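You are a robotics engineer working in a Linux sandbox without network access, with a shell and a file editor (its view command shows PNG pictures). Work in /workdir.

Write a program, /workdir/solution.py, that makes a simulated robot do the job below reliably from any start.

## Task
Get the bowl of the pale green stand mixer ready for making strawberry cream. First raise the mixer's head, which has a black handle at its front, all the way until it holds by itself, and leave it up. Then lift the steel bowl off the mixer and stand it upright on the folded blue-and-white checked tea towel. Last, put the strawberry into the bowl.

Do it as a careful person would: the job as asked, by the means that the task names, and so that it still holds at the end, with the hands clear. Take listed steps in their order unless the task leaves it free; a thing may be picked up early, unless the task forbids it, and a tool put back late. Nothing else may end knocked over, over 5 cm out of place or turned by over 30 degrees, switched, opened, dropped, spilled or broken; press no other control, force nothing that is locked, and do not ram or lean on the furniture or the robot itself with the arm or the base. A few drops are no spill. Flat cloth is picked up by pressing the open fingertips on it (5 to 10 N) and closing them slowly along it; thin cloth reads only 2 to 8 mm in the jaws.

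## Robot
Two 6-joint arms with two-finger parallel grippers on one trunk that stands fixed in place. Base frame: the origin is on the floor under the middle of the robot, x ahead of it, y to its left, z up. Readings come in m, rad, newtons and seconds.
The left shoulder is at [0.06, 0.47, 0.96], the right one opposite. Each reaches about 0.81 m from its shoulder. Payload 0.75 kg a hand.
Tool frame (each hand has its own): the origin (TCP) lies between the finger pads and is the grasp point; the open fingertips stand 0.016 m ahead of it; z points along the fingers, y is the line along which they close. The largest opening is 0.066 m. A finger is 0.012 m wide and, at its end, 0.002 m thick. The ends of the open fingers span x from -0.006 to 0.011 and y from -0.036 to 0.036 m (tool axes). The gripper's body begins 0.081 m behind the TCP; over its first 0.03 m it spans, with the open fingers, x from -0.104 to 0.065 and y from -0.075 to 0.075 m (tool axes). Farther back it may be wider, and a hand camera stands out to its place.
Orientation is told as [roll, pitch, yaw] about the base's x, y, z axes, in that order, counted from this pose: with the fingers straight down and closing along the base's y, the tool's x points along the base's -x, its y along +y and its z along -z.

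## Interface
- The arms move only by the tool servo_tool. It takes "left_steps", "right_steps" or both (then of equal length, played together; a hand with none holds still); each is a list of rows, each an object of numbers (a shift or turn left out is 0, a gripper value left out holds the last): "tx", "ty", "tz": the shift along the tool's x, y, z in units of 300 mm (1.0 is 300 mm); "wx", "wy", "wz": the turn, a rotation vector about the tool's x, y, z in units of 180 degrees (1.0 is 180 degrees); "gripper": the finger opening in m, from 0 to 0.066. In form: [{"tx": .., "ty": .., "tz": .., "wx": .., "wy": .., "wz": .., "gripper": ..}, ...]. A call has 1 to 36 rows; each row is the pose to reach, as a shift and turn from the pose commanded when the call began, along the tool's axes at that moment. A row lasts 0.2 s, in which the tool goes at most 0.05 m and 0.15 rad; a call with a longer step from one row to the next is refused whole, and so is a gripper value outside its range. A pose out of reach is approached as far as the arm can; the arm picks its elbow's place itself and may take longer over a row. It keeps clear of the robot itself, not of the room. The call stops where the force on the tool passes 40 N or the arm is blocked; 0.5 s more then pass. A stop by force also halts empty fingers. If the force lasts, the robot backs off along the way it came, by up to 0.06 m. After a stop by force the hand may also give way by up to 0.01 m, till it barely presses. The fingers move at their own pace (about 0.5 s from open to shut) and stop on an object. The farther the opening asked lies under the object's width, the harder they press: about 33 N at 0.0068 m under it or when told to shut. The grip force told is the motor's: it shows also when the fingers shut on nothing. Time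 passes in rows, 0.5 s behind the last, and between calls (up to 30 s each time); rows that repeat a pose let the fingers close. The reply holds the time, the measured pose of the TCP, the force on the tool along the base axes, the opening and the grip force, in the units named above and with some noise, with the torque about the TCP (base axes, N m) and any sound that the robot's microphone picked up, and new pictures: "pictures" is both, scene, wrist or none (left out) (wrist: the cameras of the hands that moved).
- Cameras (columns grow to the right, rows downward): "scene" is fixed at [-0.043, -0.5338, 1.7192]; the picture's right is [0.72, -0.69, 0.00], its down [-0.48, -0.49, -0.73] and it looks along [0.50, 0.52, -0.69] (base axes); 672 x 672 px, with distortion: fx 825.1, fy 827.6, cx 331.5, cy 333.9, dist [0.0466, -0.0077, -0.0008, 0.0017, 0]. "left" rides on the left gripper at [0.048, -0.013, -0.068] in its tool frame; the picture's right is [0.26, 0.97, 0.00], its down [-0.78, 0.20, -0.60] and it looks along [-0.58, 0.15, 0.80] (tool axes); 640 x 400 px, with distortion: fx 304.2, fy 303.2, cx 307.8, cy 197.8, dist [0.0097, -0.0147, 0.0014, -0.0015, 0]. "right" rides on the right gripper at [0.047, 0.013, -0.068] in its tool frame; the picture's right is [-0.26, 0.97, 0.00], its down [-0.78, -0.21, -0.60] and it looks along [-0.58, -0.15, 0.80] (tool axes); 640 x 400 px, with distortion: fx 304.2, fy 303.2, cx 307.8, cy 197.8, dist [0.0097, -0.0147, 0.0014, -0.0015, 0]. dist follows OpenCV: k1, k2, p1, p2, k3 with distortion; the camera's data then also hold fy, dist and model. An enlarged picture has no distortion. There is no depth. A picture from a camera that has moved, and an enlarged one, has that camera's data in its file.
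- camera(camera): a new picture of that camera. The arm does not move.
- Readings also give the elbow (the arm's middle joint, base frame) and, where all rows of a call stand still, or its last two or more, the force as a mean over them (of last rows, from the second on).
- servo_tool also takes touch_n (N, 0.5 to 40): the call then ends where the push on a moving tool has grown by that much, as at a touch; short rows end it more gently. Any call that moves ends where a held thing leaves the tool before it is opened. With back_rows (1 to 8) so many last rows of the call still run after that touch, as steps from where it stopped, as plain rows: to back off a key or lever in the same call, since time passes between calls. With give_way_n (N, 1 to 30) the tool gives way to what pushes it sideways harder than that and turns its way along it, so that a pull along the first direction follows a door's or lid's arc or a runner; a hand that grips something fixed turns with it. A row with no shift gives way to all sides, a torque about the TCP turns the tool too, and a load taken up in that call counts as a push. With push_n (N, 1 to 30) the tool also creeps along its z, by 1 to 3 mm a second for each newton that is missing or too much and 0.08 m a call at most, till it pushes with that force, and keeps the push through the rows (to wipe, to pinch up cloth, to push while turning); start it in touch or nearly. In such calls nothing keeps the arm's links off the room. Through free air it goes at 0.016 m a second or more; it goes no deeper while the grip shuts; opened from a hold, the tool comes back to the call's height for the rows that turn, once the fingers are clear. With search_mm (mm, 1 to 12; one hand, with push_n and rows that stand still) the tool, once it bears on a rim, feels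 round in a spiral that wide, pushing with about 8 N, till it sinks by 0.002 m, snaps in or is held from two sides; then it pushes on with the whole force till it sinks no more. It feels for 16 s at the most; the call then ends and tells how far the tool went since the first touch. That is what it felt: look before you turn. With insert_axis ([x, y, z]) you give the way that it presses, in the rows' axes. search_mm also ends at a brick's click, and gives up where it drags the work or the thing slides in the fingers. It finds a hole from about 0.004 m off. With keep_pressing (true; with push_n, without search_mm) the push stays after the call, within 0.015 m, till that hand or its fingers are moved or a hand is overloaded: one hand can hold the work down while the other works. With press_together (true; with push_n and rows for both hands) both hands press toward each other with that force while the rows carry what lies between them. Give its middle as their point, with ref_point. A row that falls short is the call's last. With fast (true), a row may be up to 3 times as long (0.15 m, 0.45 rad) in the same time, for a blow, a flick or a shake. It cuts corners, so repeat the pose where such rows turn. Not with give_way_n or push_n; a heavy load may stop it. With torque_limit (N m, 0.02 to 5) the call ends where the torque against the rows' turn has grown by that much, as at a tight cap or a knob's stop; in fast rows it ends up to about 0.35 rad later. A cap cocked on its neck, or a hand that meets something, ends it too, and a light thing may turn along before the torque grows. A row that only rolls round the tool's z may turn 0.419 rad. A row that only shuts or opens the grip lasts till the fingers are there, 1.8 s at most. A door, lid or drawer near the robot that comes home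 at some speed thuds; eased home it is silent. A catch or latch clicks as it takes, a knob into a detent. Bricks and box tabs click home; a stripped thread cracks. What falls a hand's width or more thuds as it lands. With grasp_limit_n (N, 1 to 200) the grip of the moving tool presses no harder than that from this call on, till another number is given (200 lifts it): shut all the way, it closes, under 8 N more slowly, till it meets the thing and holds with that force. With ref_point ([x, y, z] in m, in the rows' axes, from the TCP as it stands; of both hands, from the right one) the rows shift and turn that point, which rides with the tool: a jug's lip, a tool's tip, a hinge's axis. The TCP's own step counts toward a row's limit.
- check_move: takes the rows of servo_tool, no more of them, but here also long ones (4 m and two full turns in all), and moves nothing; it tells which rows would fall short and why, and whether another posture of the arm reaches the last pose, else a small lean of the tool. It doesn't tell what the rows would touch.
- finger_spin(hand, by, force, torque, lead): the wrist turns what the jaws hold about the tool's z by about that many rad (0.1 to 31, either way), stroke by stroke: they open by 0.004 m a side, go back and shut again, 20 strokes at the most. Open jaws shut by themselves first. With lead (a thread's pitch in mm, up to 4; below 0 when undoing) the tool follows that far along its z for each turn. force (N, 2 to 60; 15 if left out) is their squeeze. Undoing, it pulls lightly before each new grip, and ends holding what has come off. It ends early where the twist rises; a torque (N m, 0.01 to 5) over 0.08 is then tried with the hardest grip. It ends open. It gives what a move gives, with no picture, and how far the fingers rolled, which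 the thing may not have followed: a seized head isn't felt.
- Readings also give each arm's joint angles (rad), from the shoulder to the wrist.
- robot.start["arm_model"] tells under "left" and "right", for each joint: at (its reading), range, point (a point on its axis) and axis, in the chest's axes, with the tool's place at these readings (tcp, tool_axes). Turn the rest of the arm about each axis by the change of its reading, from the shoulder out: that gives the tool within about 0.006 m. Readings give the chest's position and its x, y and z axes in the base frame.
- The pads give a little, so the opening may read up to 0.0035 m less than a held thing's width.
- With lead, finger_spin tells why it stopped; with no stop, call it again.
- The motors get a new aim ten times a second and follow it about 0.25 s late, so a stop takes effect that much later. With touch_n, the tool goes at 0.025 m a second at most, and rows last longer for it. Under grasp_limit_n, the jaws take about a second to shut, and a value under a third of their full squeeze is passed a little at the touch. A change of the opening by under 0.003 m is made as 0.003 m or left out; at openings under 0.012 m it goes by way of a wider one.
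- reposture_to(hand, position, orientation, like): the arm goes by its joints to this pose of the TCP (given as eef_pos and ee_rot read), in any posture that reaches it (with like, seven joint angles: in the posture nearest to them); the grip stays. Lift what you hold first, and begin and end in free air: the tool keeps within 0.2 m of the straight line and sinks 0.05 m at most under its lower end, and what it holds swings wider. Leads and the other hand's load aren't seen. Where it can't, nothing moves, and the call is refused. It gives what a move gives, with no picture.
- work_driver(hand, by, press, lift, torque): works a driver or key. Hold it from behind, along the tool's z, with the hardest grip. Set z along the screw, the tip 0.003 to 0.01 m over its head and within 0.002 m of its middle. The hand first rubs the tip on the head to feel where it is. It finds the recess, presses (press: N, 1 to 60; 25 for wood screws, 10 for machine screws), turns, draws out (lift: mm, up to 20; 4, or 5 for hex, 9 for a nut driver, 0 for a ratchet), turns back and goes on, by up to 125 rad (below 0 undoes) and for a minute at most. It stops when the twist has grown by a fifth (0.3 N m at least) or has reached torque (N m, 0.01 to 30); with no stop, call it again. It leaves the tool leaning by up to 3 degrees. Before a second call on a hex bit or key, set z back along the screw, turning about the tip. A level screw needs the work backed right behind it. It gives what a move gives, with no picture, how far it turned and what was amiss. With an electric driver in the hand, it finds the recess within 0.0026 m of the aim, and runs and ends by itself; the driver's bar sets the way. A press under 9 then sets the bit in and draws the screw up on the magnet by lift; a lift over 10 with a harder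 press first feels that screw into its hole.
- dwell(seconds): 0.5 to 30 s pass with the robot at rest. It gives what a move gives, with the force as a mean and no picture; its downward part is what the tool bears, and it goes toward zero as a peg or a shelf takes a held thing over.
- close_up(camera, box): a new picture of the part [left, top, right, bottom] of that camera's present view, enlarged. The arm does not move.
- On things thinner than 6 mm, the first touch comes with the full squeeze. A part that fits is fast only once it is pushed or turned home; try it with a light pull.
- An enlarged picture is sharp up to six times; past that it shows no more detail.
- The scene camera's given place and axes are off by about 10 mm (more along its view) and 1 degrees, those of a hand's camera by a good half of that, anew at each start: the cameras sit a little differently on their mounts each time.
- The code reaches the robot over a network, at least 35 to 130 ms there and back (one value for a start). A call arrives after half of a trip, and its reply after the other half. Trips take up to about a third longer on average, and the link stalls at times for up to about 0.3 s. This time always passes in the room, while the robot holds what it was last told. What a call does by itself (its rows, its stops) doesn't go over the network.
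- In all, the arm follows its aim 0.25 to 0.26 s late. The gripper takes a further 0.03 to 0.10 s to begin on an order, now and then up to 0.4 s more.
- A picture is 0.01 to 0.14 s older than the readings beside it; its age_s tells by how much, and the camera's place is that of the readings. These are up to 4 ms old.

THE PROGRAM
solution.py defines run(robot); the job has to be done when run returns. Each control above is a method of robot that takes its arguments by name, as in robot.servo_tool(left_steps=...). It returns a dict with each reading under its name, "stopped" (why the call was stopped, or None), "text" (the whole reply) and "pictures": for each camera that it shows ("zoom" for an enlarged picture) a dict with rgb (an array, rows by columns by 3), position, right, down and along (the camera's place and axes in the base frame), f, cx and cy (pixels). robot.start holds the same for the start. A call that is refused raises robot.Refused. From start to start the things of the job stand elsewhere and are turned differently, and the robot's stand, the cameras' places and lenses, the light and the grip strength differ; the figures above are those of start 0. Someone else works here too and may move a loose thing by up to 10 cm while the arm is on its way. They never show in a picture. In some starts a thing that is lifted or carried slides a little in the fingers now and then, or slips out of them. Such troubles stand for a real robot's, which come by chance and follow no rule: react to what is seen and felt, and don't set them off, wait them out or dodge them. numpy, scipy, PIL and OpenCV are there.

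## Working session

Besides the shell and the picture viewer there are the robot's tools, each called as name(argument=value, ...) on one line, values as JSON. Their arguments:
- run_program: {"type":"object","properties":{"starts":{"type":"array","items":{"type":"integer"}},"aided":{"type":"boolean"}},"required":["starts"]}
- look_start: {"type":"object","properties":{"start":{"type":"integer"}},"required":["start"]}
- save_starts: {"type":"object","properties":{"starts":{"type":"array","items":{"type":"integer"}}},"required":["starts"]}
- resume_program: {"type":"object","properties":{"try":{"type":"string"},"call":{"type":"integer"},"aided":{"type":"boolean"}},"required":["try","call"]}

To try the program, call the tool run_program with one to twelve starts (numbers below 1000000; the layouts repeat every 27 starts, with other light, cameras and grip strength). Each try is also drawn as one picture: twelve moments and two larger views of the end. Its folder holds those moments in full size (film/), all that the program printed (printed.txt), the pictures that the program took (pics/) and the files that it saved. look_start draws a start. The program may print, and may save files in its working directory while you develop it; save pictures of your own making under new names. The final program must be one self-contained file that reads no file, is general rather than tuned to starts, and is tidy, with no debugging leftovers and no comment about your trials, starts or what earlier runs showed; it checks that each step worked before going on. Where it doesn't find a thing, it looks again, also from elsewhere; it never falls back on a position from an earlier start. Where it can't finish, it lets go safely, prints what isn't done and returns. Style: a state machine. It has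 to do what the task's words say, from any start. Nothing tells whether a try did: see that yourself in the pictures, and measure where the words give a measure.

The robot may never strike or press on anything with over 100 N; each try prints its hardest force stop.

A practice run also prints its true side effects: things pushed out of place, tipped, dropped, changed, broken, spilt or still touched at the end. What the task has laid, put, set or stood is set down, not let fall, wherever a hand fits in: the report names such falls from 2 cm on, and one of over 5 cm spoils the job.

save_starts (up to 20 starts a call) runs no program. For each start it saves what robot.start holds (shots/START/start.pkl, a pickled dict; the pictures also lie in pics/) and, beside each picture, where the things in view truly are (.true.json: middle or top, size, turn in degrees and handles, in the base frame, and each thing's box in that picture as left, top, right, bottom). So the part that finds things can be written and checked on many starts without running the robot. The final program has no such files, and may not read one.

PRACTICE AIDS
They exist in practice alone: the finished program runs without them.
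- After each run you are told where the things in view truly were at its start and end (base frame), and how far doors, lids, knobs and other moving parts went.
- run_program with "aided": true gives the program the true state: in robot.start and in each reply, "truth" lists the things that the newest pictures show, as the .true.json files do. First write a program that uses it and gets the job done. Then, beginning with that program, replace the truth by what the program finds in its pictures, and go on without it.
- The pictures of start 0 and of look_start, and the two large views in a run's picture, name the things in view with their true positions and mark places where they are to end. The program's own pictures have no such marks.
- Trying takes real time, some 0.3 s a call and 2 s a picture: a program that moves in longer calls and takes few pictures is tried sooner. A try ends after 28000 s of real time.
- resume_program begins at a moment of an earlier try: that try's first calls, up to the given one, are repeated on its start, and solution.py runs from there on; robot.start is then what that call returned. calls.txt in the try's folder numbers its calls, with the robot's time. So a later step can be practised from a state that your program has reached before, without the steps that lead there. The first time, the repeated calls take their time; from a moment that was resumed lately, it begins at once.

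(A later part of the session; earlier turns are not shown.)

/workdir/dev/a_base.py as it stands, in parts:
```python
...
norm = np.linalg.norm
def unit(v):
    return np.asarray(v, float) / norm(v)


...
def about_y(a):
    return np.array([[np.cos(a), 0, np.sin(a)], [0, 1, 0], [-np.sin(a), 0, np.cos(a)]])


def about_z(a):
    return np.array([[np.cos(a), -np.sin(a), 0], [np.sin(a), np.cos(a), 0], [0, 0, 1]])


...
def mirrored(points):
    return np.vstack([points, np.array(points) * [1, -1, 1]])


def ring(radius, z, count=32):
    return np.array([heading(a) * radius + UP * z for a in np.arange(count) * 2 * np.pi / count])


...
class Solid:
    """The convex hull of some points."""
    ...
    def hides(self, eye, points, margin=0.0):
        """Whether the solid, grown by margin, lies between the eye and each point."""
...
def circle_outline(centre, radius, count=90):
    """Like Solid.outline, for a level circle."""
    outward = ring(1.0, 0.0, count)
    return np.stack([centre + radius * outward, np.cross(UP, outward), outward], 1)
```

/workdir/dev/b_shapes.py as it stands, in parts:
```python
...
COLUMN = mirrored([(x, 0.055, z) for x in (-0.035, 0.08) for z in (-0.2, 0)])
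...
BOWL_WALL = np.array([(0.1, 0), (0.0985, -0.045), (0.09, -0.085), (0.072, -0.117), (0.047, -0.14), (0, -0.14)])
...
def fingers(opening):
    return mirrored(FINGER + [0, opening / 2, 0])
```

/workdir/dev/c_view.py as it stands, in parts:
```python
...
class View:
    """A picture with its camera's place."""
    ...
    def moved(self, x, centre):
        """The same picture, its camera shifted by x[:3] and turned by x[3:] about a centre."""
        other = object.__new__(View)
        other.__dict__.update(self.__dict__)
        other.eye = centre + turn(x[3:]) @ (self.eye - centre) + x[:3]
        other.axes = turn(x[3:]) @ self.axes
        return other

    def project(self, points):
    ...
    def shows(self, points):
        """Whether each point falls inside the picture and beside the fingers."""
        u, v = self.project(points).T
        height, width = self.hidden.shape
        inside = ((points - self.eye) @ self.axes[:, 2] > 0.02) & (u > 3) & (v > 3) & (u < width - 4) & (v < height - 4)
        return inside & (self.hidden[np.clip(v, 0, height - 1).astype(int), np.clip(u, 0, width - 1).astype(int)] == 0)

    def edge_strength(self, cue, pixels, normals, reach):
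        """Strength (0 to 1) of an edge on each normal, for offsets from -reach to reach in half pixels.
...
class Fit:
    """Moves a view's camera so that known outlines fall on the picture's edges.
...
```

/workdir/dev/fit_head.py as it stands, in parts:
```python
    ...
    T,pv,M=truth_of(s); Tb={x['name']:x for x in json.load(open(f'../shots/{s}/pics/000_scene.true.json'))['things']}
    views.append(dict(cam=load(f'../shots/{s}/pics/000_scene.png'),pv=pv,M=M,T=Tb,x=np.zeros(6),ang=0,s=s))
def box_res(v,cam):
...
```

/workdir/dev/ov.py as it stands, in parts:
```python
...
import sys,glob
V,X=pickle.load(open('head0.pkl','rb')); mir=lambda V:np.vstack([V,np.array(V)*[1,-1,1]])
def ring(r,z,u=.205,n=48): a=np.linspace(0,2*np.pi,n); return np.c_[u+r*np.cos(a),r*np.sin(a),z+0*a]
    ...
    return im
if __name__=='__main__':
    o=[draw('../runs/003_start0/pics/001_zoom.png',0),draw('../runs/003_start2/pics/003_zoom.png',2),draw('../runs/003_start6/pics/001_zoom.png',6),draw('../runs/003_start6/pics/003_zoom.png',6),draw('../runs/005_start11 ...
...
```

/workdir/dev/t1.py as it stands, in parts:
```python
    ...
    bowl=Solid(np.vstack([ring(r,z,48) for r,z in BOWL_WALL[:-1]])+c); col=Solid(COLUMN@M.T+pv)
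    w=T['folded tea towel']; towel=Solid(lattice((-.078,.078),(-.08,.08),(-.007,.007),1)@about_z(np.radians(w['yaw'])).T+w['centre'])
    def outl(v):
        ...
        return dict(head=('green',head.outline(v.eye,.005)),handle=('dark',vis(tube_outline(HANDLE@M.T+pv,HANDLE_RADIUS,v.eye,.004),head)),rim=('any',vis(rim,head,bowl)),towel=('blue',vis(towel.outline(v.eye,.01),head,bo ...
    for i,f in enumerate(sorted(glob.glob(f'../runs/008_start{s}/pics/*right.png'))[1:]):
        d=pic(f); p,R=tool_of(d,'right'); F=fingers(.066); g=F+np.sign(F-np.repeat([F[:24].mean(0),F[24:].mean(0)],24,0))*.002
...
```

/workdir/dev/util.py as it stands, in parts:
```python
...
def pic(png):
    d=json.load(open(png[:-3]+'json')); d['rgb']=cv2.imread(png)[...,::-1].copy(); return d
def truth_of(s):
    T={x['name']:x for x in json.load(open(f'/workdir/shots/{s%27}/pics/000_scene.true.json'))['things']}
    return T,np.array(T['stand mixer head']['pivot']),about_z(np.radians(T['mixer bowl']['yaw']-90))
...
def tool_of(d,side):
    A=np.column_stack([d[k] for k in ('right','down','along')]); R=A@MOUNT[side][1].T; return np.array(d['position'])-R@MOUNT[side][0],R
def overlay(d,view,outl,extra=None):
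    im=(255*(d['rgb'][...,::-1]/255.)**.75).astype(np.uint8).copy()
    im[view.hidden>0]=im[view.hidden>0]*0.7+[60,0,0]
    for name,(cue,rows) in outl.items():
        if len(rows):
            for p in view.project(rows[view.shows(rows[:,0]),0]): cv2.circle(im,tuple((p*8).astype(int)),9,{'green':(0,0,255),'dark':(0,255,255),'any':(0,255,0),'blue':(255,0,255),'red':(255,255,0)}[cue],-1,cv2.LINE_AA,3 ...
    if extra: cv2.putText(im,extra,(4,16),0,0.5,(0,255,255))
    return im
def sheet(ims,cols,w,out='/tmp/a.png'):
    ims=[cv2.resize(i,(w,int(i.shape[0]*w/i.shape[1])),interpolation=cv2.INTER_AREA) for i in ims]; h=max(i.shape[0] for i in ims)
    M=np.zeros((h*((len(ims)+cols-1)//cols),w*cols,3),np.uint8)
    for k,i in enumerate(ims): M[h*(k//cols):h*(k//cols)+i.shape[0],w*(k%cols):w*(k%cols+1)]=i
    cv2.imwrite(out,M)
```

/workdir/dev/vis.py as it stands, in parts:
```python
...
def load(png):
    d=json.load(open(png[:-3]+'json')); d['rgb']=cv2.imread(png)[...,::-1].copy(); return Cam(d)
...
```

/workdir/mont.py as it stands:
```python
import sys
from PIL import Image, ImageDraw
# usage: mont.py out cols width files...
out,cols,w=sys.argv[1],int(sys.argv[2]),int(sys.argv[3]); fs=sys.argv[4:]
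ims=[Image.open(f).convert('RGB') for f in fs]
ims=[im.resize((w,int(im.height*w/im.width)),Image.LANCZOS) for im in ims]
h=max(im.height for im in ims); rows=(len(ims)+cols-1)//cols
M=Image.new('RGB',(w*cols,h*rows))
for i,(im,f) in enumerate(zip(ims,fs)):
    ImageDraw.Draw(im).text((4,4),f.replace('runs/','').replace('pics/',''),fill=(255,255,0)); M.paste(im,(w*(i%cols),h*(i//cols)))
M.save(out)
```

```bash
cd /workdir/dev; rm -f /tmp/a.png; python t1.py | cut -c1-220; ls ../runs/*/pics | head -150 | tr '\n' ' '
```

```text
0 0 world dp [ -5.   -4.3 -10.3] rot [-1.9  2.8  3.2] tool dp [ 3.7 10.3 -5.6] [-3.  -3.2 -1.5] head:126/172 handle:13/19 rim:26/29 towel:0/0 foot:0/0 0.11
0 1 world dp [-7.7  1.9 -6.6] rot [-1.9  4.   1.4] tool dp [-3.2  6.6 -7.2] [-4.3 -1.5 -1.3] head:120/177 handle:18/38 rim:28/30 towel:0/0 foot:0/0 0.11
0 2 world dp [-9.4 -5.3 -8.7] rot [-3.9  3.4 -0.2] tool dp [  2.3   8.7 -10.5] [-4.4  0.2 -2.8] head:42/100 handle:29/58 rim:34/60 towel:0/0 foot:0/0 0.09
0 3 world dp [-13.2  -8.  -12.9] rot [-0.2  3.  -0.9] tool dp [  4.   13.3 -14.6] [-3.   0.9  0.6] head:42/100 handle:22/58 rim:55/76 towel:0/0 foot:0/0 0.09
0 4 world dp [ -3.1 -10.3   9.1] rot [ 0.3 -0.3  0.1] tool dp [ 6.9 -8.8 -8.7] [ 0.4 -0.1  0. ] head:30/66 handle:28/58 rim:22/22 towel:0/0 foot:0/0 0.08
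0 5 world dp [ -2.6 -11.9  12.5] rot [-0.7  0.3 -2.2] tool dp [  8.6 -12.1  -9.2] [-0.7  2.2 -0.3] head:31/90 handle:19/58 rim:18/23 towel:0/0 foot:0/0 0.08
0 6 world dp [-0.2 -0.5 13.8] rot [ 2.9 -0.1 -0.2] tool dp [ -9.1  -0.2 -10.4] [-1.3 -2.1  1.5] head:139/204 handle:24/58 rim:25/36 towel:0/2 foot:0/0 0.12
0 7 world dp [ 0.8 -1.  13.2] rot [ 2.9 -0.1  0. ] tool dp [-8.9 -1.1 -9.8] [-1.5 -2.2  1.3] head:150/204 handle:23/58 rim:25/36 towel:0/2 foot:0/0 0.11
0 8 world dp [-1.8  8.2  8.2] rot [ 2.9 -0.1  0.2] tool dp [-6.   7.1 -7.2] [-2.  -2.1  0.2] head:136/204 handle:45/58 rim:53/60 towel:19/41 foot:16/47 0.13
0 9 world dp [-2.6  8.8  8.3] rot [ 2.7 -0.   0.1] tool dp [-5.9  8.  -7.3] [-1.9 -2.   0.2] head:129/199 handle:42/58 rim:57/59 towel:22/41 foot:16/47 0.12
0 10 world dp [-2.2  8.6  2.5] rot [ 3.5 -1.3 -0.5] tool dp [-5.   7.6 -1.3] [-1.4 -3.4  0.9] head:0/0 handle:0/0 rim:44/56 towel:17/32 foot:18/56 0.07
0 11 world dp [-5.2  7.2  7.2] rot [ 2.8 -1.  -0.3] tool dp [-3.4  8.7 -6.5] [-1.1 -2.7  0.7] head:47/72 handle:0/0 rim:35/56 towel:21/31 foot:10/57 0.09
11 0 world dp [ 2.7 -3.6 -6.1] rot [-1.8  1.4  1.9] tool dp [3.7 6.1 2.5] [-1.5 -1.9 -1.7] head:112/167 handle:6/16 rim:26/27 towel:0/0 foot:0/2 0.09
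11 1 world dp [ 3.1 -7.6 -4. ] rot [-1.9  1.7  3. ] tool dp [7.8 4.1 2.6] [-1.8 -3.  -1.8] head:118/172 handle:8/19 rim:27/28 towel:0/0 foot:0/2 0.09
11 2 world dp [-2.6 -3.4 -3.5] rot [-3.1  1.5 -0.6] tool dp [ 2.7  3.5 -3.2] [-2.1  0.6 -2.7] head:42/100 handle:31/58 rim:26/44 towel:0/0 foot:0/0 0.08
11 3 world dp [-7.  -5.  -6.3] rot [ 0.3  1.2 -1.8] tool dp [ 3.4  6.5 -7.7] [-1.2  1.8  0.6] head:38/100 handle:25/58 rim:52/70 towel:0/0 foot:0/0 0.09
11 4 world dp [ 1.4 -6.3  7.9] rot [-0.  -0.5  0. ] tool dp [ 6.2 -7.8 -2.1] [ 0.4 -0.  -0.3] head:29/68 handle:31/58 rim:16/21 towel:0/0 foot:0/0 0.08
11 5 world dp [ -3.4 -13.    9.1] rot [-0.5  0.6 -1.9] tool dp [ 9.8 -8.6 -9.6] [-0.8  1.9 -0. ] head:34/94 handle:30/58 rim:19/29 towel:0/0 foot:0/0 0.08
11 6 world dp [ 4.1  1.8 17.2] rot [1.7 0.2 0.2] tool dp [-14.8  -1.6  -9.8] [-1.2 -1.1  0.7] head:143/204 handle:21/58 rim:25/35 towel:0/6 foot:0/0 0.1
11 7 world dp [ 4.6  1.5 17.3] rot [1.8 0.2 0.3] tool dp [-15.   -1.9  -9.6] [-1.3 -1.1  0.7] head:146/201 handle:22/58 rim:24/34 towel:0/4 foot:0/0 0.11
11 8 world dp [0.2 9.4 7.7] rot [2.  0.3 1. ] tool dp [-8.1  6.5 -6.2] [-1.8 -1.2 -0.7] head:123/201 handle:36/58 rim:52/58 towel:23/42 foot:9/48 0.13
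11 9 world dp [-0.3  9.   7.4] rot [2.  0.3 1.1] tool dp [-7.6  6.5 -6.1] [-1.8 -1.3 -0.8] head:128/201 handle:44/58 rim:48/54 towel:23/42 foot:10/49 0.13
11 10 world dp [3.7 9.2 2. ] rot [ 2.5 -0.8  1. ] tool dp [-9.3  3.8  0.3] [-1.4 -2.3 -0.6] head:0/0 handle:0/0 rim:39/43 towel:25/42 foot:16/58 0.08
11 11 world dp [-0.2  9.   4.8] rot [ 2.2 -0.9  0.8] tool dp [-7.3  6.5 -2.8] [-1.1 -2.1 -0.5] head:43/59 handle:0/0 rim:33/42 towel:26/42 foot:15/60 0.09
3 0 world dp [-6.2 23.9 12. ] rot [-1.3  0.8  3.6] tool dp [-24.4 -12.1  -3.5] [-1.  -3.7 -1.2] head:104/166 handle:19/36 rim:1/4 towel:0/0 foot:0/0 0.1
3 1 world dp [ 1.1 20.   7.7] rot [0.2 0.6 5.8] tool dp [-19.6  -7.9   3.7] [-0.5 -5.8  0.2] head:107/160 handle:19/37 rim:6/7 towel:0/0 foot:0/0 0.09
3 2 world dp [20.7 22.  -1.1] rot [-2.2  0.8  2.9] tool dp [-15.7   1.1  25.8] [-1.3 -2.9 -1.9] head:26/82 handle:10/58 rim:6/20 towel:0/0 foot:0/0 0.08
3 3 world dp [20.6 -1.6 -1. ] rot [-0.6  3.8  1.3] tool dp [ 6.8  0.9 19.5] [-3.8 -1.4  0.4] head:15/100 handle:25/58 rim:24/63 towel:0/0 foot:0/0 0.09
3 4 world dp [21.1  9.6 -1.8] rot [-3.6 -1.4 -1.4] tool dp [ 3.4  1.4 23. ] [-0.8  1.5 -3.8] head:20/75 handle:25/58 rim:10/18 towel:0/0 foot:0/0 0.08
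3 5 world dp [16.5  7.   0.2] rot [-2.5  0.9 -1.9] tool dp [ 3.  -0.8 17.7] [-2.1  1.9 -1.6] head:24/84 handle:22/58 rim:16/36 towel:0/0 foot:0/0 0.09
3 6 world dp [ 7.1 12.1  2. ] rot [-3.2 -0.9  1.1] tool dp [-11.3   3.5   7.9] [ 1.4  1.7 -2.8] head:138/204 handle:23/58 rim:28/40 towel:0/22 foot:0/0 0.11
3 7 world dp [ 7.7 12.   1.4] rot [-3.3 -0.8  1.2] tool dp [-11.1   3.    8.6] [ 1.3  1.8 -2.8] head:140/204 handle:24/58 rim:29/41 towel:0/21 foot:0/0 0.12
3 8 world dp [ 6.1 12.5 -4.1] rot [-3.9 -1.9 -0.5] tool dp [-12.1   4.6   6.5] [ 4.1  1.4 -0.3] head:126/199 handle:42/58 rim:38/49 towel:0/10 foot:9/39 0.12
3 9 world dp [ 5.1 12.9 -3.5] rot [-3.9 -1.9 -0.5] tool dp [-11.9   5.5   5.8] [ 4.1  1.5 -0.2] head:129/201 handle:36/58 rim:50/56 towel:1/4 foot:10/39 0.12
3 10 world dp [ 3.4 19.3 -6.8] rot [-1.8 -3.1  0.8] tool dp [-13.4  11.3  11.1] [ 3.1 -0.9 -1.8] head:29/40 handle:0/0 rim:25/45 towel:24/28 foot:17/60 0.09
3 11 world dp [ 3.2 19.8 -6.4] rot [-2.  -3.1  0.9] tool dp [-13.6  11.8  10.9] [ 3.2 -0.8 -1.9] head:31/49 handle:0/0 rim:25/44 towel:24/28 foot:16/61 0.09
../runs/003_start0/pics: 000_left.json 000_left.png 000_right.json 000_right.png 000_scene.json 000_scene.png 001_zoom.json 001_zoom.png 002_zoom.json 002_zoom.png 003_zoom.json 003_zoom.png 004_zoom.json 004_zoom.png  ../runs/003_start2/pics: 000_left.json 000_left.png 000_right.json 000_right.png 000_scene.json 000_scene.png 001_zoom.json 001_zoom.png 002_zoom.json 002_zoom.png 003_zoom.json 003_zoom.png 004_zoom.json 004_zoom.png  ../runs/003_start6/pics: 000_left.json 000_left.png 000_right.json 000_right.png 000_scene.json 000_scene.png 001_zoom.json 001_zoom.png 002_zoom.json 002_zoom.png 003_zoom.json 003_zoom.png 004_zoom.json 004_zoom.png  ../runs/004_start0/pics: 000_left.json 000_left.png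 000_right.json 000_right.png 000_scene.json 000_scene.png 001_right.json 001_right.png 001_scene.json 001_scene.png 002_right.json 002_right.png 004_right.json 004_right.png 005_right.json 005_right.png 005_scene.json 005_scene.png 006_right.json 006_right.png 007_right.json 007_right.png 008_scene.json 008_scene.png 009_right.json 009_right.png 010_scene.json 010_scene.png 011_right.json 011_right.png 012_right.json 012_right.png 013_scene.json 013_scene.png 014_right.json 014_right.png 015_right.json 015_right.png 015_scene.json 015_scene.png 016_right.json 016_right.png 016_scene.json 016_scene.png  ../runs/005_start11/pics: 000_left.json 000_left.png 000_right.json 000_right.png 000_scene.json 000_scene.png 002_right.json 002_right.png 004_right.json 004_right.png 006_right.json 006_right.png 008_right.json 008_right.png 009_right.json 009_right.png 010_right.json 010_right.png 012_right.json 012_right.png 013_right.json 013_right.png 014_right.json 014_right.png 015_right.json 015_right.png 017_right.json 017_right.png 018_right.json 018_right.png 019_right.json 019_right.png 020_right.json 020_right.png 020_scene.json 020_scene.png 021_right.json 021_right.png 021_scene.json 021_scene.png  ../runs/006_start2/pics: 000_left.json 000_left.png 000_right.json 000_right.png 000_scene.json 000_scene.png 003_zoom.json 003_zoom.png 006_zoom.json 006_zoom.png 009_zoom.json 009_zoom.png 012_zoom.json 
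```

View /tmp/a.png

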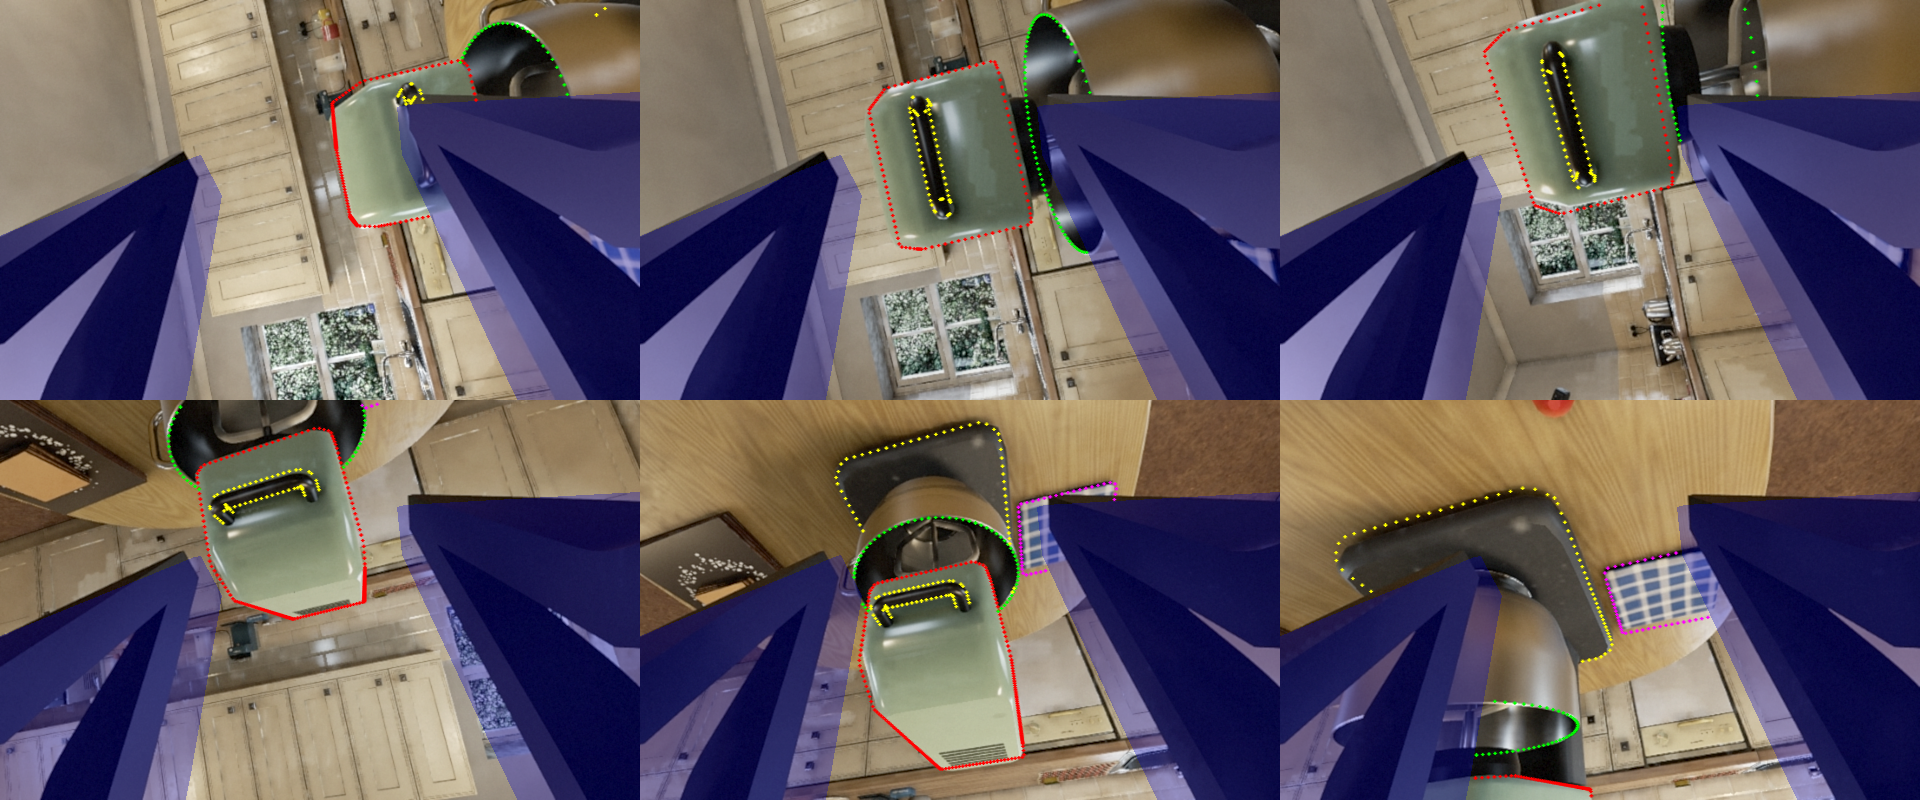

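```bash
cd /workdir; rm -f /tmp/a.png; ls runs/006_start2/pics runs/007_start11/pics | tr '\n' ' '; python mont.py /tmp/a.png 3 600 runs/003_start0/pics/001_zoom.png runs/003_start2/pics/001_zoom.png runs/003_start6/pics/001_zoom.png runs/003_start0/pics/002_zoom.png runs/003_start2/pics/002_zoom.png runs/003_start6/pics/002_zoom.png
```

```text
runs/006_start2/pics: 000_left.json 000_left.png 000_right.json 000_right.png 000_scene.json 000_scene.png 003_zoom.json 003_zoom.png 006_zoom.json 006_zoom.png 009_zoom.json 009_zoom.png 012_zoom.json 012_zoom.png  runs/007_start11/pics: 023_right.json 023_right.png 023_scene.json 023_scene.png 027_right.json 027_right.png 027_scene.json 027_scene.png 028_right.json 028_right.png 029_right.json 029_right.png 029_scene.json 029_scene.png 030_right.json 030_right.png 030_scene.json 030_scene.png 032_scene.json 032_scene.png 033_scene.json 033_scene.png 035_scene.json 035_scene.png 038_right.json 038_right.png 038_scene.json 038_scene.png 039_right.json 039_right.png 040_right.json 040_right.png 040_scene.json 040_scene.png 041_right.json 041_right.png 041_scene.json 041_scene.png 043_scene.json 043_scene.png 044_scene.json 044_scene.png 046_scene.json 046_scene.png 
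```

View /tmp/a.png

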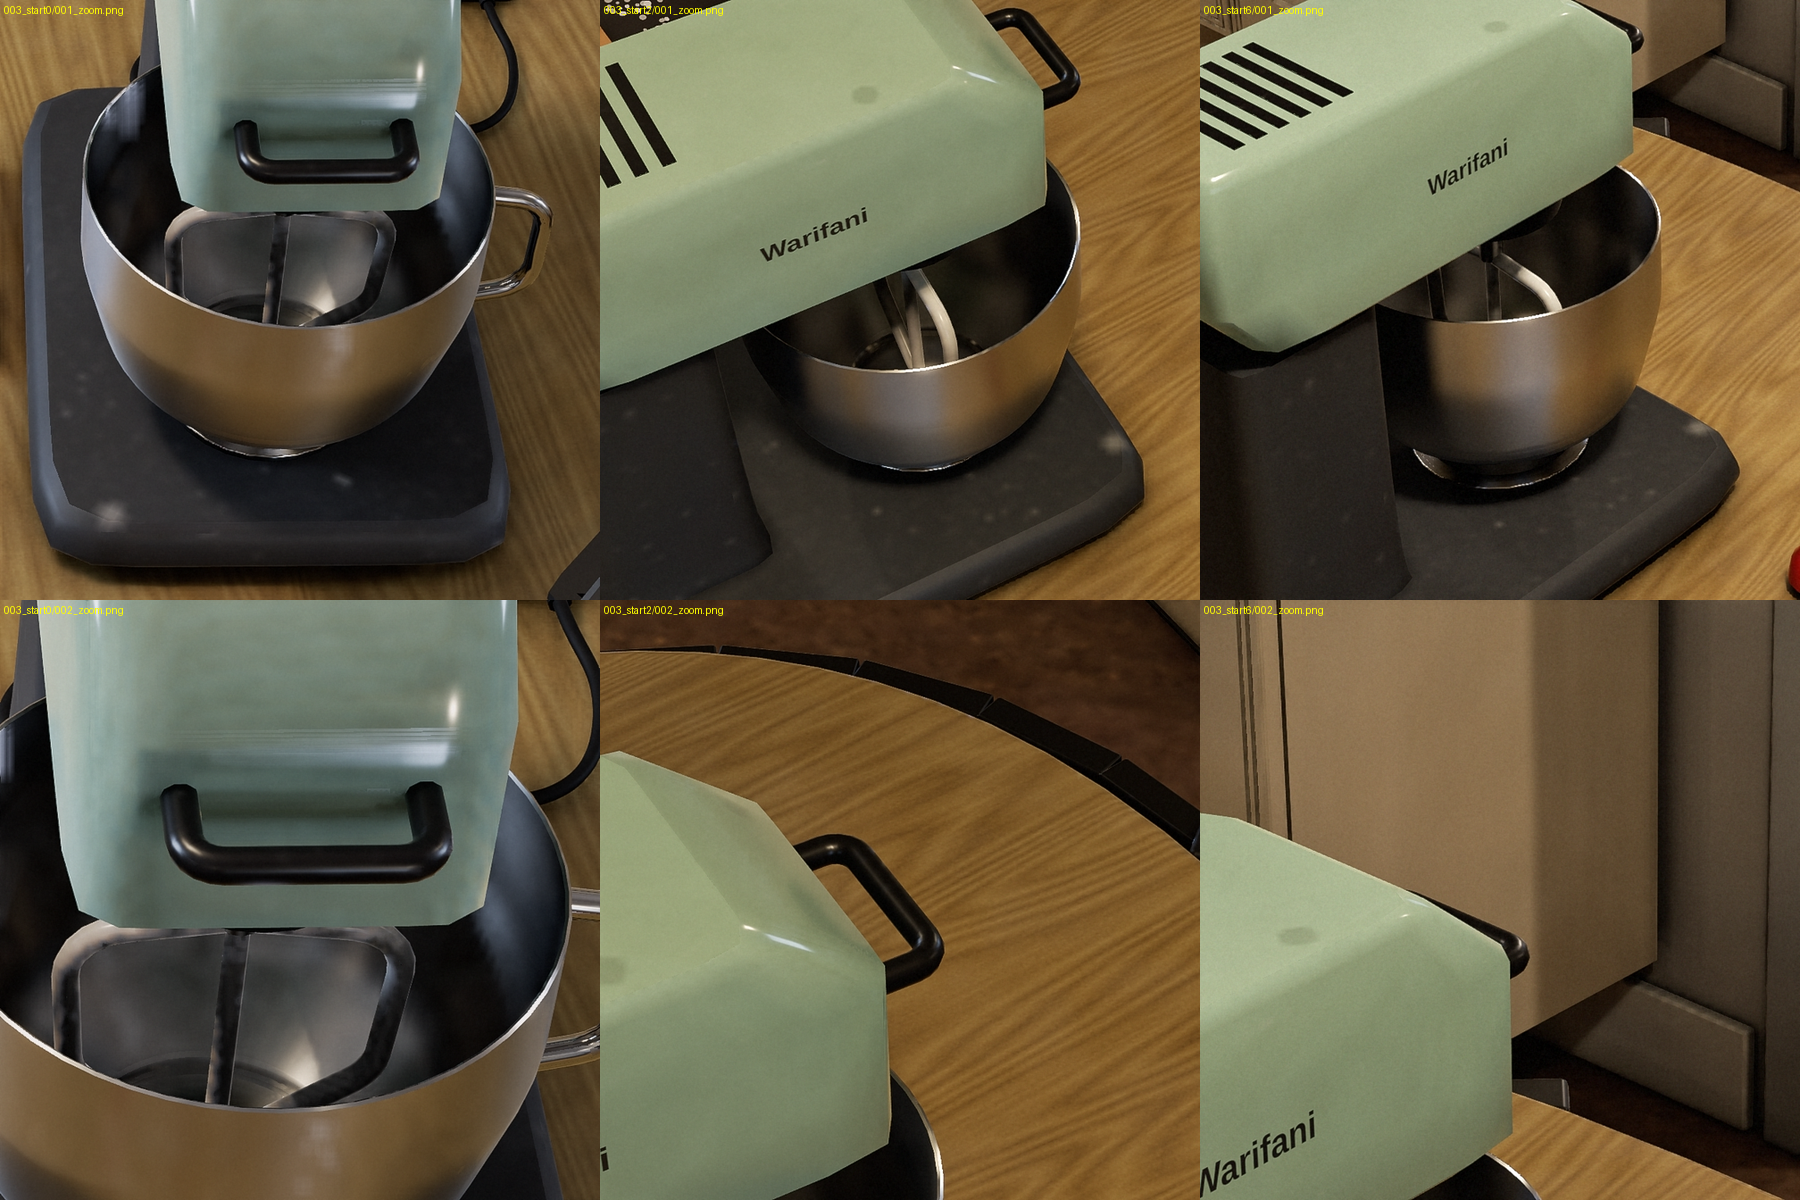

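```bash
cd /workdir/dev; python - <<'E'
import json
T=json.load(open('/workdir/shots/0/pics/000_scene.true.json'))
for t in T['things']: print(t)
print(json.load(open('/workdir/runs/003_start0/pics/001_zoom.json')))
E
cat > fit2.py <<'E'
from util import *
V0=np.array([(-0.03, 0.05, 0.016), (-0.033, 0.052, 0.098),(-0.034, 0.04, 0.1),
    (-0.011, 0.062, 0), (-0.012, 0.063, 0.095), (-0.015, 0.06, 0.109), (0.228, 0.06, 0.11),(0.235,0.063,0.1), (0.262, 0.062, 0.0),
    (0.262, 0.063, 0.085), (0.274, 0.05, 0.0), (0.274, 0.05, 0.076)])
P0=dict(head=V0.ravel(),hnd=np.array([.301,.056,.034,.008,.0057]),rim=np.array([.205,-.0415,.0995]),foot=np.array([-.04,.312,.118,.018,-.228,-.221,-.207,-.197,.003,.009]),tow=np.array([.078,.08,.007,-.007]))
SD=dict(head=.003,hnd=np.array([.0007,.0005,.003,.003,.001]),rim=np.array([.0005,.001,.001]),foot=.004,tow=.002)
keys=list(P0); th0=np.concatenate([P0[k] for k in keys]); sd=np.concatenate([np.ones(len(P0[k]))*SD[k] for k in keys]); cut=np.cumsum([len(P0[k]) for k in keys])[:-1]
def shapes(th):
    h,(hx,hz,hw,hb,hr),(rx,rz,rr),(x0,x1,fw,ch,z0,z1,z2,z3,i0,i3),(ta,tb,t1,t0)=np.split(th,cut)
    half=[(0.277,hw,hz)]+[(hx-hb+hb*np.sin(a),hw-hb+hb*np.cos(a),hz) for a in (0,np.pi/4,np.pi/2)]
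    path=np.vstack([np.array(half)*[1,-1,1],half[::-1]])
    foot=mirrored([(x,y-i,z) for z,i in((z0,i0),(z1,0),(z2,0),(z3,i3)) for x,y in((x0+i,fw-ch),(x0+ch+i*.5,fw),(x1-ch-i*.5,fw),(x1-i,fw-ch))])
    return dict(head=mirrored(h.reshape(-1,3)),path=path,hr=hr,rim=np.array([rx,0,rz]),rr=rr,foot=foot,tow=np.array([(a,b,c) for a in(-ta,ta) for b in(-tb,tb) for c in(t0,t1)]))
def sil(V,eye,pitch):
    H=ConvexHull(V); F=H.equations; seen=F[:,:3]@eye+F[:,3]>0; I=[];T=[];O=[]
    for f,c in zip(*np.nonzero(seen[:,None]&~seen[H.neighbors])):
        e=np.delete(H.simplices[f],c); n=max(1,round(norm(V[e[0]]-V[e[1]])/pitch))
        for k in range(n): I.append(e);T.append((k+.5)/n);O.append(F[f,:3]+F[H.neighbors[f,c],:3])
    return np.array(I),np.array(T)[:,None],np.array(O)
def world(v,th):
    S=shapes(th); M,pv=v['M'],v['pv']; Q=M@about_y(-v['ang'])
    return dict(head=S['head']@Q.T+pv,path=S['path']@Q.T+pv,hr=S['hr'],rim=M@S['rim']+pv,rr=S['rr'],foot=S['foot']@M.T+pv,tow=S['tow']@v['TM'].T+v['tc'])
def structure(v,W,eye):
    st={k:sil(W[k],eye,p) for k,p in(('head',.006),('foot',.012),('tow',.01))}
    st['n']=[max(1,round(norm(b-a)/.004)) for a,b in zip(W['path'][:-1],W['path'][1:])]; return st
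def rows(W,st,eye):
    out={}
    for k in('head','foot','tow'):
        I,T,O=st[k]; a,b=W[k][I[:,0]],W[k][I[:,1]]; out[k]=np.stack([a+(b-a)*T,(b-a)/norm(b-a,axis=1,keepdims=True),O],1)
    r=[]
    for a,b,n in zip(W['path'][:-1],W['path'][1:],st['n']):
        m=a+(b-a)*((np.arange(n)+.5)/n)[:,None]; x=np.cross(b-a,m-eye); x/=norm(x,axis=1,keepdims=True); d=np.tile(unit(b-a),(n,1))
        for s in(1,-1): r.append(np.stack([m+s*W['hr']*x,d,s*x],1))
    out['hnd']=np.vstack(r); out['rim']=circle_outline(W['rim'],W['rr'],70); return out
CUE=dict(head='green',foot='dark',tow='blue',hnd='dark',rim='any')
def visible(v,W,R,eye):
    head=Solid(W['head']); bowl=Solid(np.vstack([ring(r,z,32) for r,z in BOWL_WALL[:-1]])+W['rim']); col=Solid(COLUMN@v['M'].T+v['pv'])
    occ=dict(head=[],hnd=[head],rim=[head,bowl,col],foot=[head,bowl,col],tow=[head,bowl,col,Solid(W['foot'])])
    return {k:~np.any([np.zeros(len(R[k]),bool)]+[s.hides(eye,R[k][:,0],-0.002) for s in occ[k]],0) for k in R}
if __name__=='__main__':
    views=[]; X0=pickle.load(open('head0.pkl','rb'))[1]
    def add(s,f,side=None):
        T,pv,M=truth_of(s); d=pic(f); w=T['folded tea towel']
        v=dict(s=s,f=f,d=d,pv=pv,M=M,ang=0,TM=about_z(np.radians(w['yaw'])),tc=np.array(w['centre']))
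        if side:
            p,R=tool_of(d,side); F=fingers(.066); g=F+np.sign(F-np.repeat([F[:24].mean(0),F[24:].mean(0)],24,0))*.003
            v.update(view=View(d,[g[:24]@R.T+p,g[24:]@R.T+p]),c=p,pri=np.array([.015]*3+[.05]*3),reach=50)
        else:
            V=View(d); v.update(view=V,c=V.eye,pri=np.array([.011]*3+[.012]*3),reach=30 if 'zoom' not in f else 90)
        def outl(x):
            W=world(v,th0); R=rows(W,structure(v,W,x.eye),x.eye); ok=visible(v,W,R,x.eye); return {k:(CUE[k],R[k][ok[k]]) for k in R}
        fit=Fit(v['view'],outl,np.diag(v['pri']),v['c'],v['reach']); v['x']=fit.x; views.append(v)
    for s in range(40): add(s,f'../shots/{s}/pics/000_scene.png')
    for s in(0,11,3):
        for i,f in enumerate(sorted(glob.glob(f'../runs/008_start{s}/pics/*right.png'))[1:]):
            if i not in(7,9): add(s,f,'right')
    for s in(0,2,6): add(s,f'../runs/003_start{s}/pics/001_zoom.png')
    th=th0.copy(); nt=len(th)
    for reach in(12,10,8,8,6,5,4,4,3,3):
        N=nt+6*len(views); H=np.zeros((N,N)); g=np.zeros(N); stat={}
        for i,v in enumerate(views):
            cam=v['view'].moved(v['x'],v['c']); W=world(v,th); st=structure(v,W,cam.eye); R=rows(W,st,cam.eye); ok=visible(v,W,R,cam.eye)
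            wrist='scene' not in v['f']; rc=reach if wrist else max(3,reach//2)
            miss=[];peak=[];nrm=[];names=[]
            for k in R:
                ok[k]&=cam.shows(R[k][:,0]); r=R[k][ok[k]]
                if not len(r): continue
                px=cam.project(r[:,0]); n=(cam.project(r[:,0]+1e-4*r[:,1])-px)[:,::-1]*[1,-1]; n*=np.sign(((cam.project(r[:,0]+1e-4*r[:,2])-px)*n).sum(1))[:,None]; n/=norm(n,axis=1,keepdims=True)+1e-12
                S=cam.edge_strength(CUE[k],px,n,rc); off=np.arange(-2*rc,2*rc+1)/2; pk=S.max(1); raw=np.sqrt(S/(1-S+1e-6)); near=np.abs(off-off[(raw*(1-.02*np.abs(off))).argmax(1)][:,None])<=2
                w=near*np.maximum(raw-.6*raw.max(1)[:,None],0)+1e-9; miss.append(w@off/w.sum(1)); peak.append(pk); nrm.append(n); names+=[k]*len(r)
            miss,peak,nrm=np.concatenate(miss),np.concatenate(peak),np.vstack(nrm); names=np.array(names)
            def f(th,x):
                c=v['view'].moved(x,v['c']); R=rows(world(v,th),st,c.eye); return (c.project(np.vstack([R[k][ok[k],0] for k in R]))*nrm).sum(1)
            f0=f(th,v['x']); J=np.column_stack([(f(th+e*1e-5,v['x'])-f0)/1e-5 for e in np.eye(nt)]+[(f(th,v['x']+e*1e-5)-f0)/1e-5 for e in np.eye(6)])
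            w=.3*peak*(peak>.4)/(1+(miss/(rc/3))**2); idx=np.r_[np.arange(nt),nt+6*i+np.arange(6)]
            H[np.ix_(idx,idx)]+=J.T@(J*w[:,None]); g[idx]+=J.T@(w*miss); j=idx[nt:]; H[j,j]+=1/v['pri']**2; g[j]-=v['x']/v['pri']**2
            for k in R: stat.setdefault((wrist,k),[]).extend(((np.abs(miss)<1.2)&(peak>.4))[names==k])
        j=np.arange(nt); H[j,j]+=1/sd**2; g[j]-=(th-th0)/sd**2; d=np.linalg.solve(H,g); th=th+d[:nt]
        for i,v in enumerate(views): v['x']=v['x']+d[nt+6*i:nt+6*i+6]
        print(reach,{k:round(np.mean(x),2) for k,x in stat.items() if len(x)},flush=True)
    for k,x in zip(keys,np.split(th,cut)): print(k,(x*1e3).round(1).reshape(-1,3) if k=='head' else (x*1e3).round(1))
    X=np.array([v['x'] for v in views[:40]]); print(X.mean(0).round(4),X.std(0).round(4))
    ims=[]
    for v in views[40:]:
        cam=v['view'].moved(v['x'],v['c']); W=world(v,th); R=rows(W,structure(v,W,cam.eye),cam.eye); ok=visible(v,W,R,cam.eye)
        print(v['f'][-30:],(v['x'][:3]*1e3).round(1),np.degrees(v['x'][3:]).round(1))
        ims.append(overlay(v['d'],cam,{k:(CUE[k],R[k][ok[k]]) for k in R}))
    pickle.dump((th,[(v['f'],v['x']) for v in views]),open('fit2.pkl','wb'))
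    sheet([ims[i] for i in(13,15,16,17,19,23)],3,640)
E
rm -f /tmp/a.png; time python fit2.py
```

```text
{'name': 'stand mixer head', 'centre': [0.672, -0.02, 1.036], 'handles': [[0.547, -0.146, 1.038]], 'moves': 'turns', 'axis': [-0.71, 0.71, 0.0], 'pivot': [0.76, 0.067, 0.982], 'now': -0.0, 'shut_open': [0.0, 50.0], 'box': [400, 149, 516, 361]}
{'name': 'mixer bowl', 'centre': [0.628, -0.091, 0.866], 'size': [0.237, 0.2, 0.15], 'yaw': -45.0, 'tilt': 0, 'foot_top_z': [0.79, 0.941], 'handles': [[0.707, -0.17, 0.89]], 'box': [376, 305, 550, 447]}
{'name': 'folded tea towel', 'centre': [0.544, 0.163, 0.758], 'size': [0.158, 0.164, 0.017], 'yaw': -45.0, 'tilt': 0, 'foot_top_z': [0.749, 0.767], 'box': [245, 340, 345, 418]}
{'name': 'hulled strawberry', 'centre': [0.311, -0.115, 0.768], 'size': [0.034, 0.034, 0.036], 'yaw': -101.0, 'tilt': 0, 'foot_top_z': [0.75, 0.786], 'box': [298, 566, 325, 595]}
{'position': [-0.043, -0.5338, 1.7192], 'right': [0.7212, -0.6928, 0.0], 'down': [-0.4756, -0.495, -0.7272], 'along': [0.5038, 0.5244, -0.6865], 'f': 2531.2, 'cx': -47.1, 'cy': 158.5, 'age_s': 0.065}
12 {(False, 'head'): np.float64(0.59), (False, 'foot'): np.float64(0.16), (False, 'tow'): np.float64(0.56), (False, 'hnd'): np.float64(0.57), (False, 'rim'): np.float64(0.64), (True, 'head'): np.float64(0.43), (True, 'foot'): np.float64(0.16), (True, 'tow'): np.float64(0.51), (True, 'hnd'): np.float64(0.35), (True, 'rim'): np.float64(0.53)}
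10 {(False, 'head'): np.float64(0.72), (False, 'foot'): np.float64(0.29), (False, 'tow'): np.float64(0.88), (False, 'hnd'): np.float64(0.77), (False, 'rim'): np.float64(0.85), (True, 'head'): np.float64(0.49), (True, 'foot'): np.float64(0.16), (True, 'tow'): np.float64(0.74), (True, 'hnd'): np.float64(0.54), (True, 'rim'): np.float64(0.6)}
8 {(False, 'head'): np.float64(0.8), (False, 'foot'): np.float64(0.36), (False, 'tow'): np.float64(0.91), (False, 'hnd'): np.float64(0.79), (False, 'rim'): np.float64(0.86), (True, 'head'): np.float64(0.53), (True, 'foot'): np.float64(0.2), (True, 'tow'): np.float64(0.86), (True, 'hnd'): np.float64(0.59), (True, 'rim'): np.float64(0.62)}
8 {(False, 'head'): np.float64(0.8), (False, 'foot'): np.float64(0.37), (False, 'tow'): np.float64(0.91), (False, 'hnd'): np.float64(0.79), (False, 'rim'): np.float64(0.86), (True, 'head'): np.float64(0.55), (True, 'foot'): np.float64(0.25), (True, 'tow'): np.float64(0.91), (True, 'hnd'): np.float64(0.62), (True, 'rim'): np.float64(0.64)}
6 {(False, 'head'): np.float64(0.81), (False, 'foot'): np.float64(0.38), (False, 'tow'): np.float64(0.91), (False, 'hnd'): np.float64(0.8), (False, 'rim'): np.float64(0.87), (True, 'head'): np.float64(0.58), (True, 'foot'): np.float64(0.27), (True, 'tow'): np.float64(0.92), (True, 'hnd'): np.float64(0.64), (True, 'rim'): np.float64(0.64)}
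5 {(False, 'head'): np.float64(0.81), (False, 'foot'): np.float64(0.38), (False, 'tow'): np.float64(0.91), (False, 'hnd'): np.float64(0.8), (False, 'rim'): np.float64(0.87), (True, 'head'): np.float64(0.59), (True, 'foot'): np.float64(0.3), (True, 'tow'): np.float64(0.91), (True, 'hnd'): np.float64(0.65), (True, 'rim'): np.float64(0.67)}
4 {(False, 'head'): np.float64(0.8), (False, 'foot'): np.float64(0.39), (False, 'tow'): np.float64(0.91), (False, 'hnd'): np.float64(0.81), (False, 'rim'): np.float64(0.87), (True, 'head'): np.float64(0.59), (True, 'foot'): np.float64(0.29), (True, 'tow'): np.float64(0.92), (True, 'hnd'): np.float64(0.67), (True, 'rim'): np.float64(0.68)}
4 {(False, 'head'): np.float64(0.81), (False, 'foot'): np.float64(0.4), (False, 'tow'): np.float64(0.91), (False, 'hnd'): np.float64(0.81), (False, 'rim'): np.float64(0.86), (True, 'head'): np.float64(0.59), (True, 'foot'): np.float64(0.27), (True, 'tow'): np.float64(0.93), (True, 'hnd'): np.float64(0.67), (True, 'rim'): np.float64(0.69)}
3 {(False, 'head'): np.float64(0.81), (False, 'foot'): np.float64(0.41), (False, 'tow'): np.float64(0.91), (False, 'hnd'): np.float64(0.81), (False, 'rim'): np.float64(0.86), (True, 'head'): np.float64(0.6), (True, 'foot'): np.float64(0.27), (True, 'tow'): np.float64(0.93), (True, 'hnd'): np.float64(0.68), (True, 'rim'): np.float64(0.69)}
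3 {(False, 'head'): np.float64(0.82), (False, 'foot'): np.float64(0.42), (False, 'tow'): np.float64(0.91), (False, 'hnd'): np.float64(0.81), (False, 'rim'): np.float64(0.87), (True, 'head'): np.float64(0.59), (True, 'foot'): np.float64(0.26), (True, 'tow'): np.float64(0.93), (True, 'hnd'): np.float64(0.67), (True, 'rim'): np.float64(0.69)}
head [[-30.8  45.9  25.5]
 [-34.9  53.3  98.5]
 [-34.2  43.1 113.2]
 [  0.6  62.8   1.5]
 [ -8.8  63.7 100.3]
 [-20.2  59.4 113.3]
 [226.5  60.5 113. ]
 [231.6  61.5  98.8]
 [259.3  62.4  -1.3]
 [268.   58.1  75.1]
 [269.3  49.9  -3.2]
 [275.1  49.5  75.7]]
hnd [301.5  55.8  33.9   8.5   4.8]
rim [204.8 -42.1  97.9]
foot [ -37.5  309.6  121.6   26.3 -235.1 -221.  -208.8 -197.5   -0.     9.5]
tow [77.9 80.8 -0.1 -4.4]
[ 0.0007  0.0008  0.0013  0.0006  0.0051 -0.0023] [0.0057 0.009  0.0075 0.0082 0.0087 0.0104]
/008_start0/pics/001_right.png [-10.4   2.   -9.6] [ 0.4  3.9 -0.2]
/008_start0/pics/009_right.png [ -7.6   2.  -10. ] [-0.6  3.8  1. ]
/008_start0/pics/010_right.png [-8.7 -8.  -9.6] [-2.2  4.   0.2]
/008_start0/pics/017_right.png [ -9.6  -7.1 -12.2] [-0.5  3.5 -0.4]
/008_start0/pics/018_right.png [-6.4 -9.8  9.9] [ 0.7 -0.1 -1.5]
/008_start0/pics/026_right.png [-10.9 -10.8  10.5] [-0.  -0.1 -2.9]
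/008_start0/pics/027_right.png [-2.   0.5 11.5] [ 3.  -1.1 -0.4]
/008_start0/pics/035_right.png [-2.2  6.4  4.9] [ 3.5 -0.8  0.4]
/008_start0/pics/044_right.png [-5.1  6.2  4.1] [ 3.6 -0.8 -0.8]
/008_start0/pics/051_right.png [-4.9  5.6  5.2] [ 3.6 -0.7 -0.6]
008_start11/pics/001_right.png [ 1.1 -3.7 -5.5] [0.1 2.1 0.6]
008_start11/pics/009_right.png [ 0.8 -5.2 -5.3] [0.1 2.2 1.2]
008_start11/pics/010_right.png [-1.9 -3.9 -4.9] [-0.8  1.9 -1. ]
008_start11/pics/017_right.png [-3.7 -3.1 -5.7] [ 0.2  1.7 -1.7]
008_start11/pics/018_right.png [-1.9 -5.1  8.6] [ 0.4 -0.4 -1.7]
008_start11/pics/026_right.png [-7.7 -6.5  8.7] [-0.3 -0.1 -3.5]
008_start11/pics/027_right.png [ 2.2  2.6 13. ] [ 2.2 -1.  -0.1]
008_start11/pics/036_right.png [0.4 6.5 3.7] [ 2.8 -0.5  1.5]
008_start11/pics/044_right.png [-0.2  9.7  3.7] [ 3.1 -0.2 -0. ]
008_start11/pics/052_right.png [-1.2  8.8  5.7] [ 2.9 -0.2  0.2]
/008_start3/pics/001_right.png [-0.5 26.3  3.2] [-1.9 -1.6  4.4]
/008_start3/pics/009_right.png [ 0.8 19.5  3.3] [ 0.  -0.9  6.3]
/008_start3/pics/010_right.png [12.  16.2 -2.3] [-2.2  0.3  3.6]
/008_start3/pics/017_right.png [15.1  1.7 -0.8] [-0.6  3.8 -2.6]
/008_start3/pics/018_right.png [18.1  6.7 -2.3] [-3.8 -1.9 -2.5]
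/008_start3/pics/026_right.png [11.2  7.7  0.9] [-1.7  1.7 -4.6]
/008_start3/pics/027_right.png [ 4.1 14.3 -2. ] [-3.  -2.2  0.3]
/008_start3/pics/035_right.png [ 5.8 10.3 -7.8] [-3.  -2.7 -0.3]
/008_start3/pics/044_right.png [ 0.9 13.3 -7.4] [-2.1 -3.4  1.7]
/008_start3/pics/051_right.png [ 0.6 13.5 -7.3] [-2.1 -3.5  1.6]
s/003_start0/pics/001_zoom.png [ 6.6  5.8 -1.8] [ 0.2  1.2 -0.8]
s/003_start2/pics/001_zoom.png [-7.4 12.7  7.8] [-0.1 -0.2 -0.2]
s/003_start6/pics/001_zoom.png [-9.   2.7  3.5] [-0.3  0.6  0. ]
real	0m56.451s
user	1m35.498s
sys	0m0.723s
```

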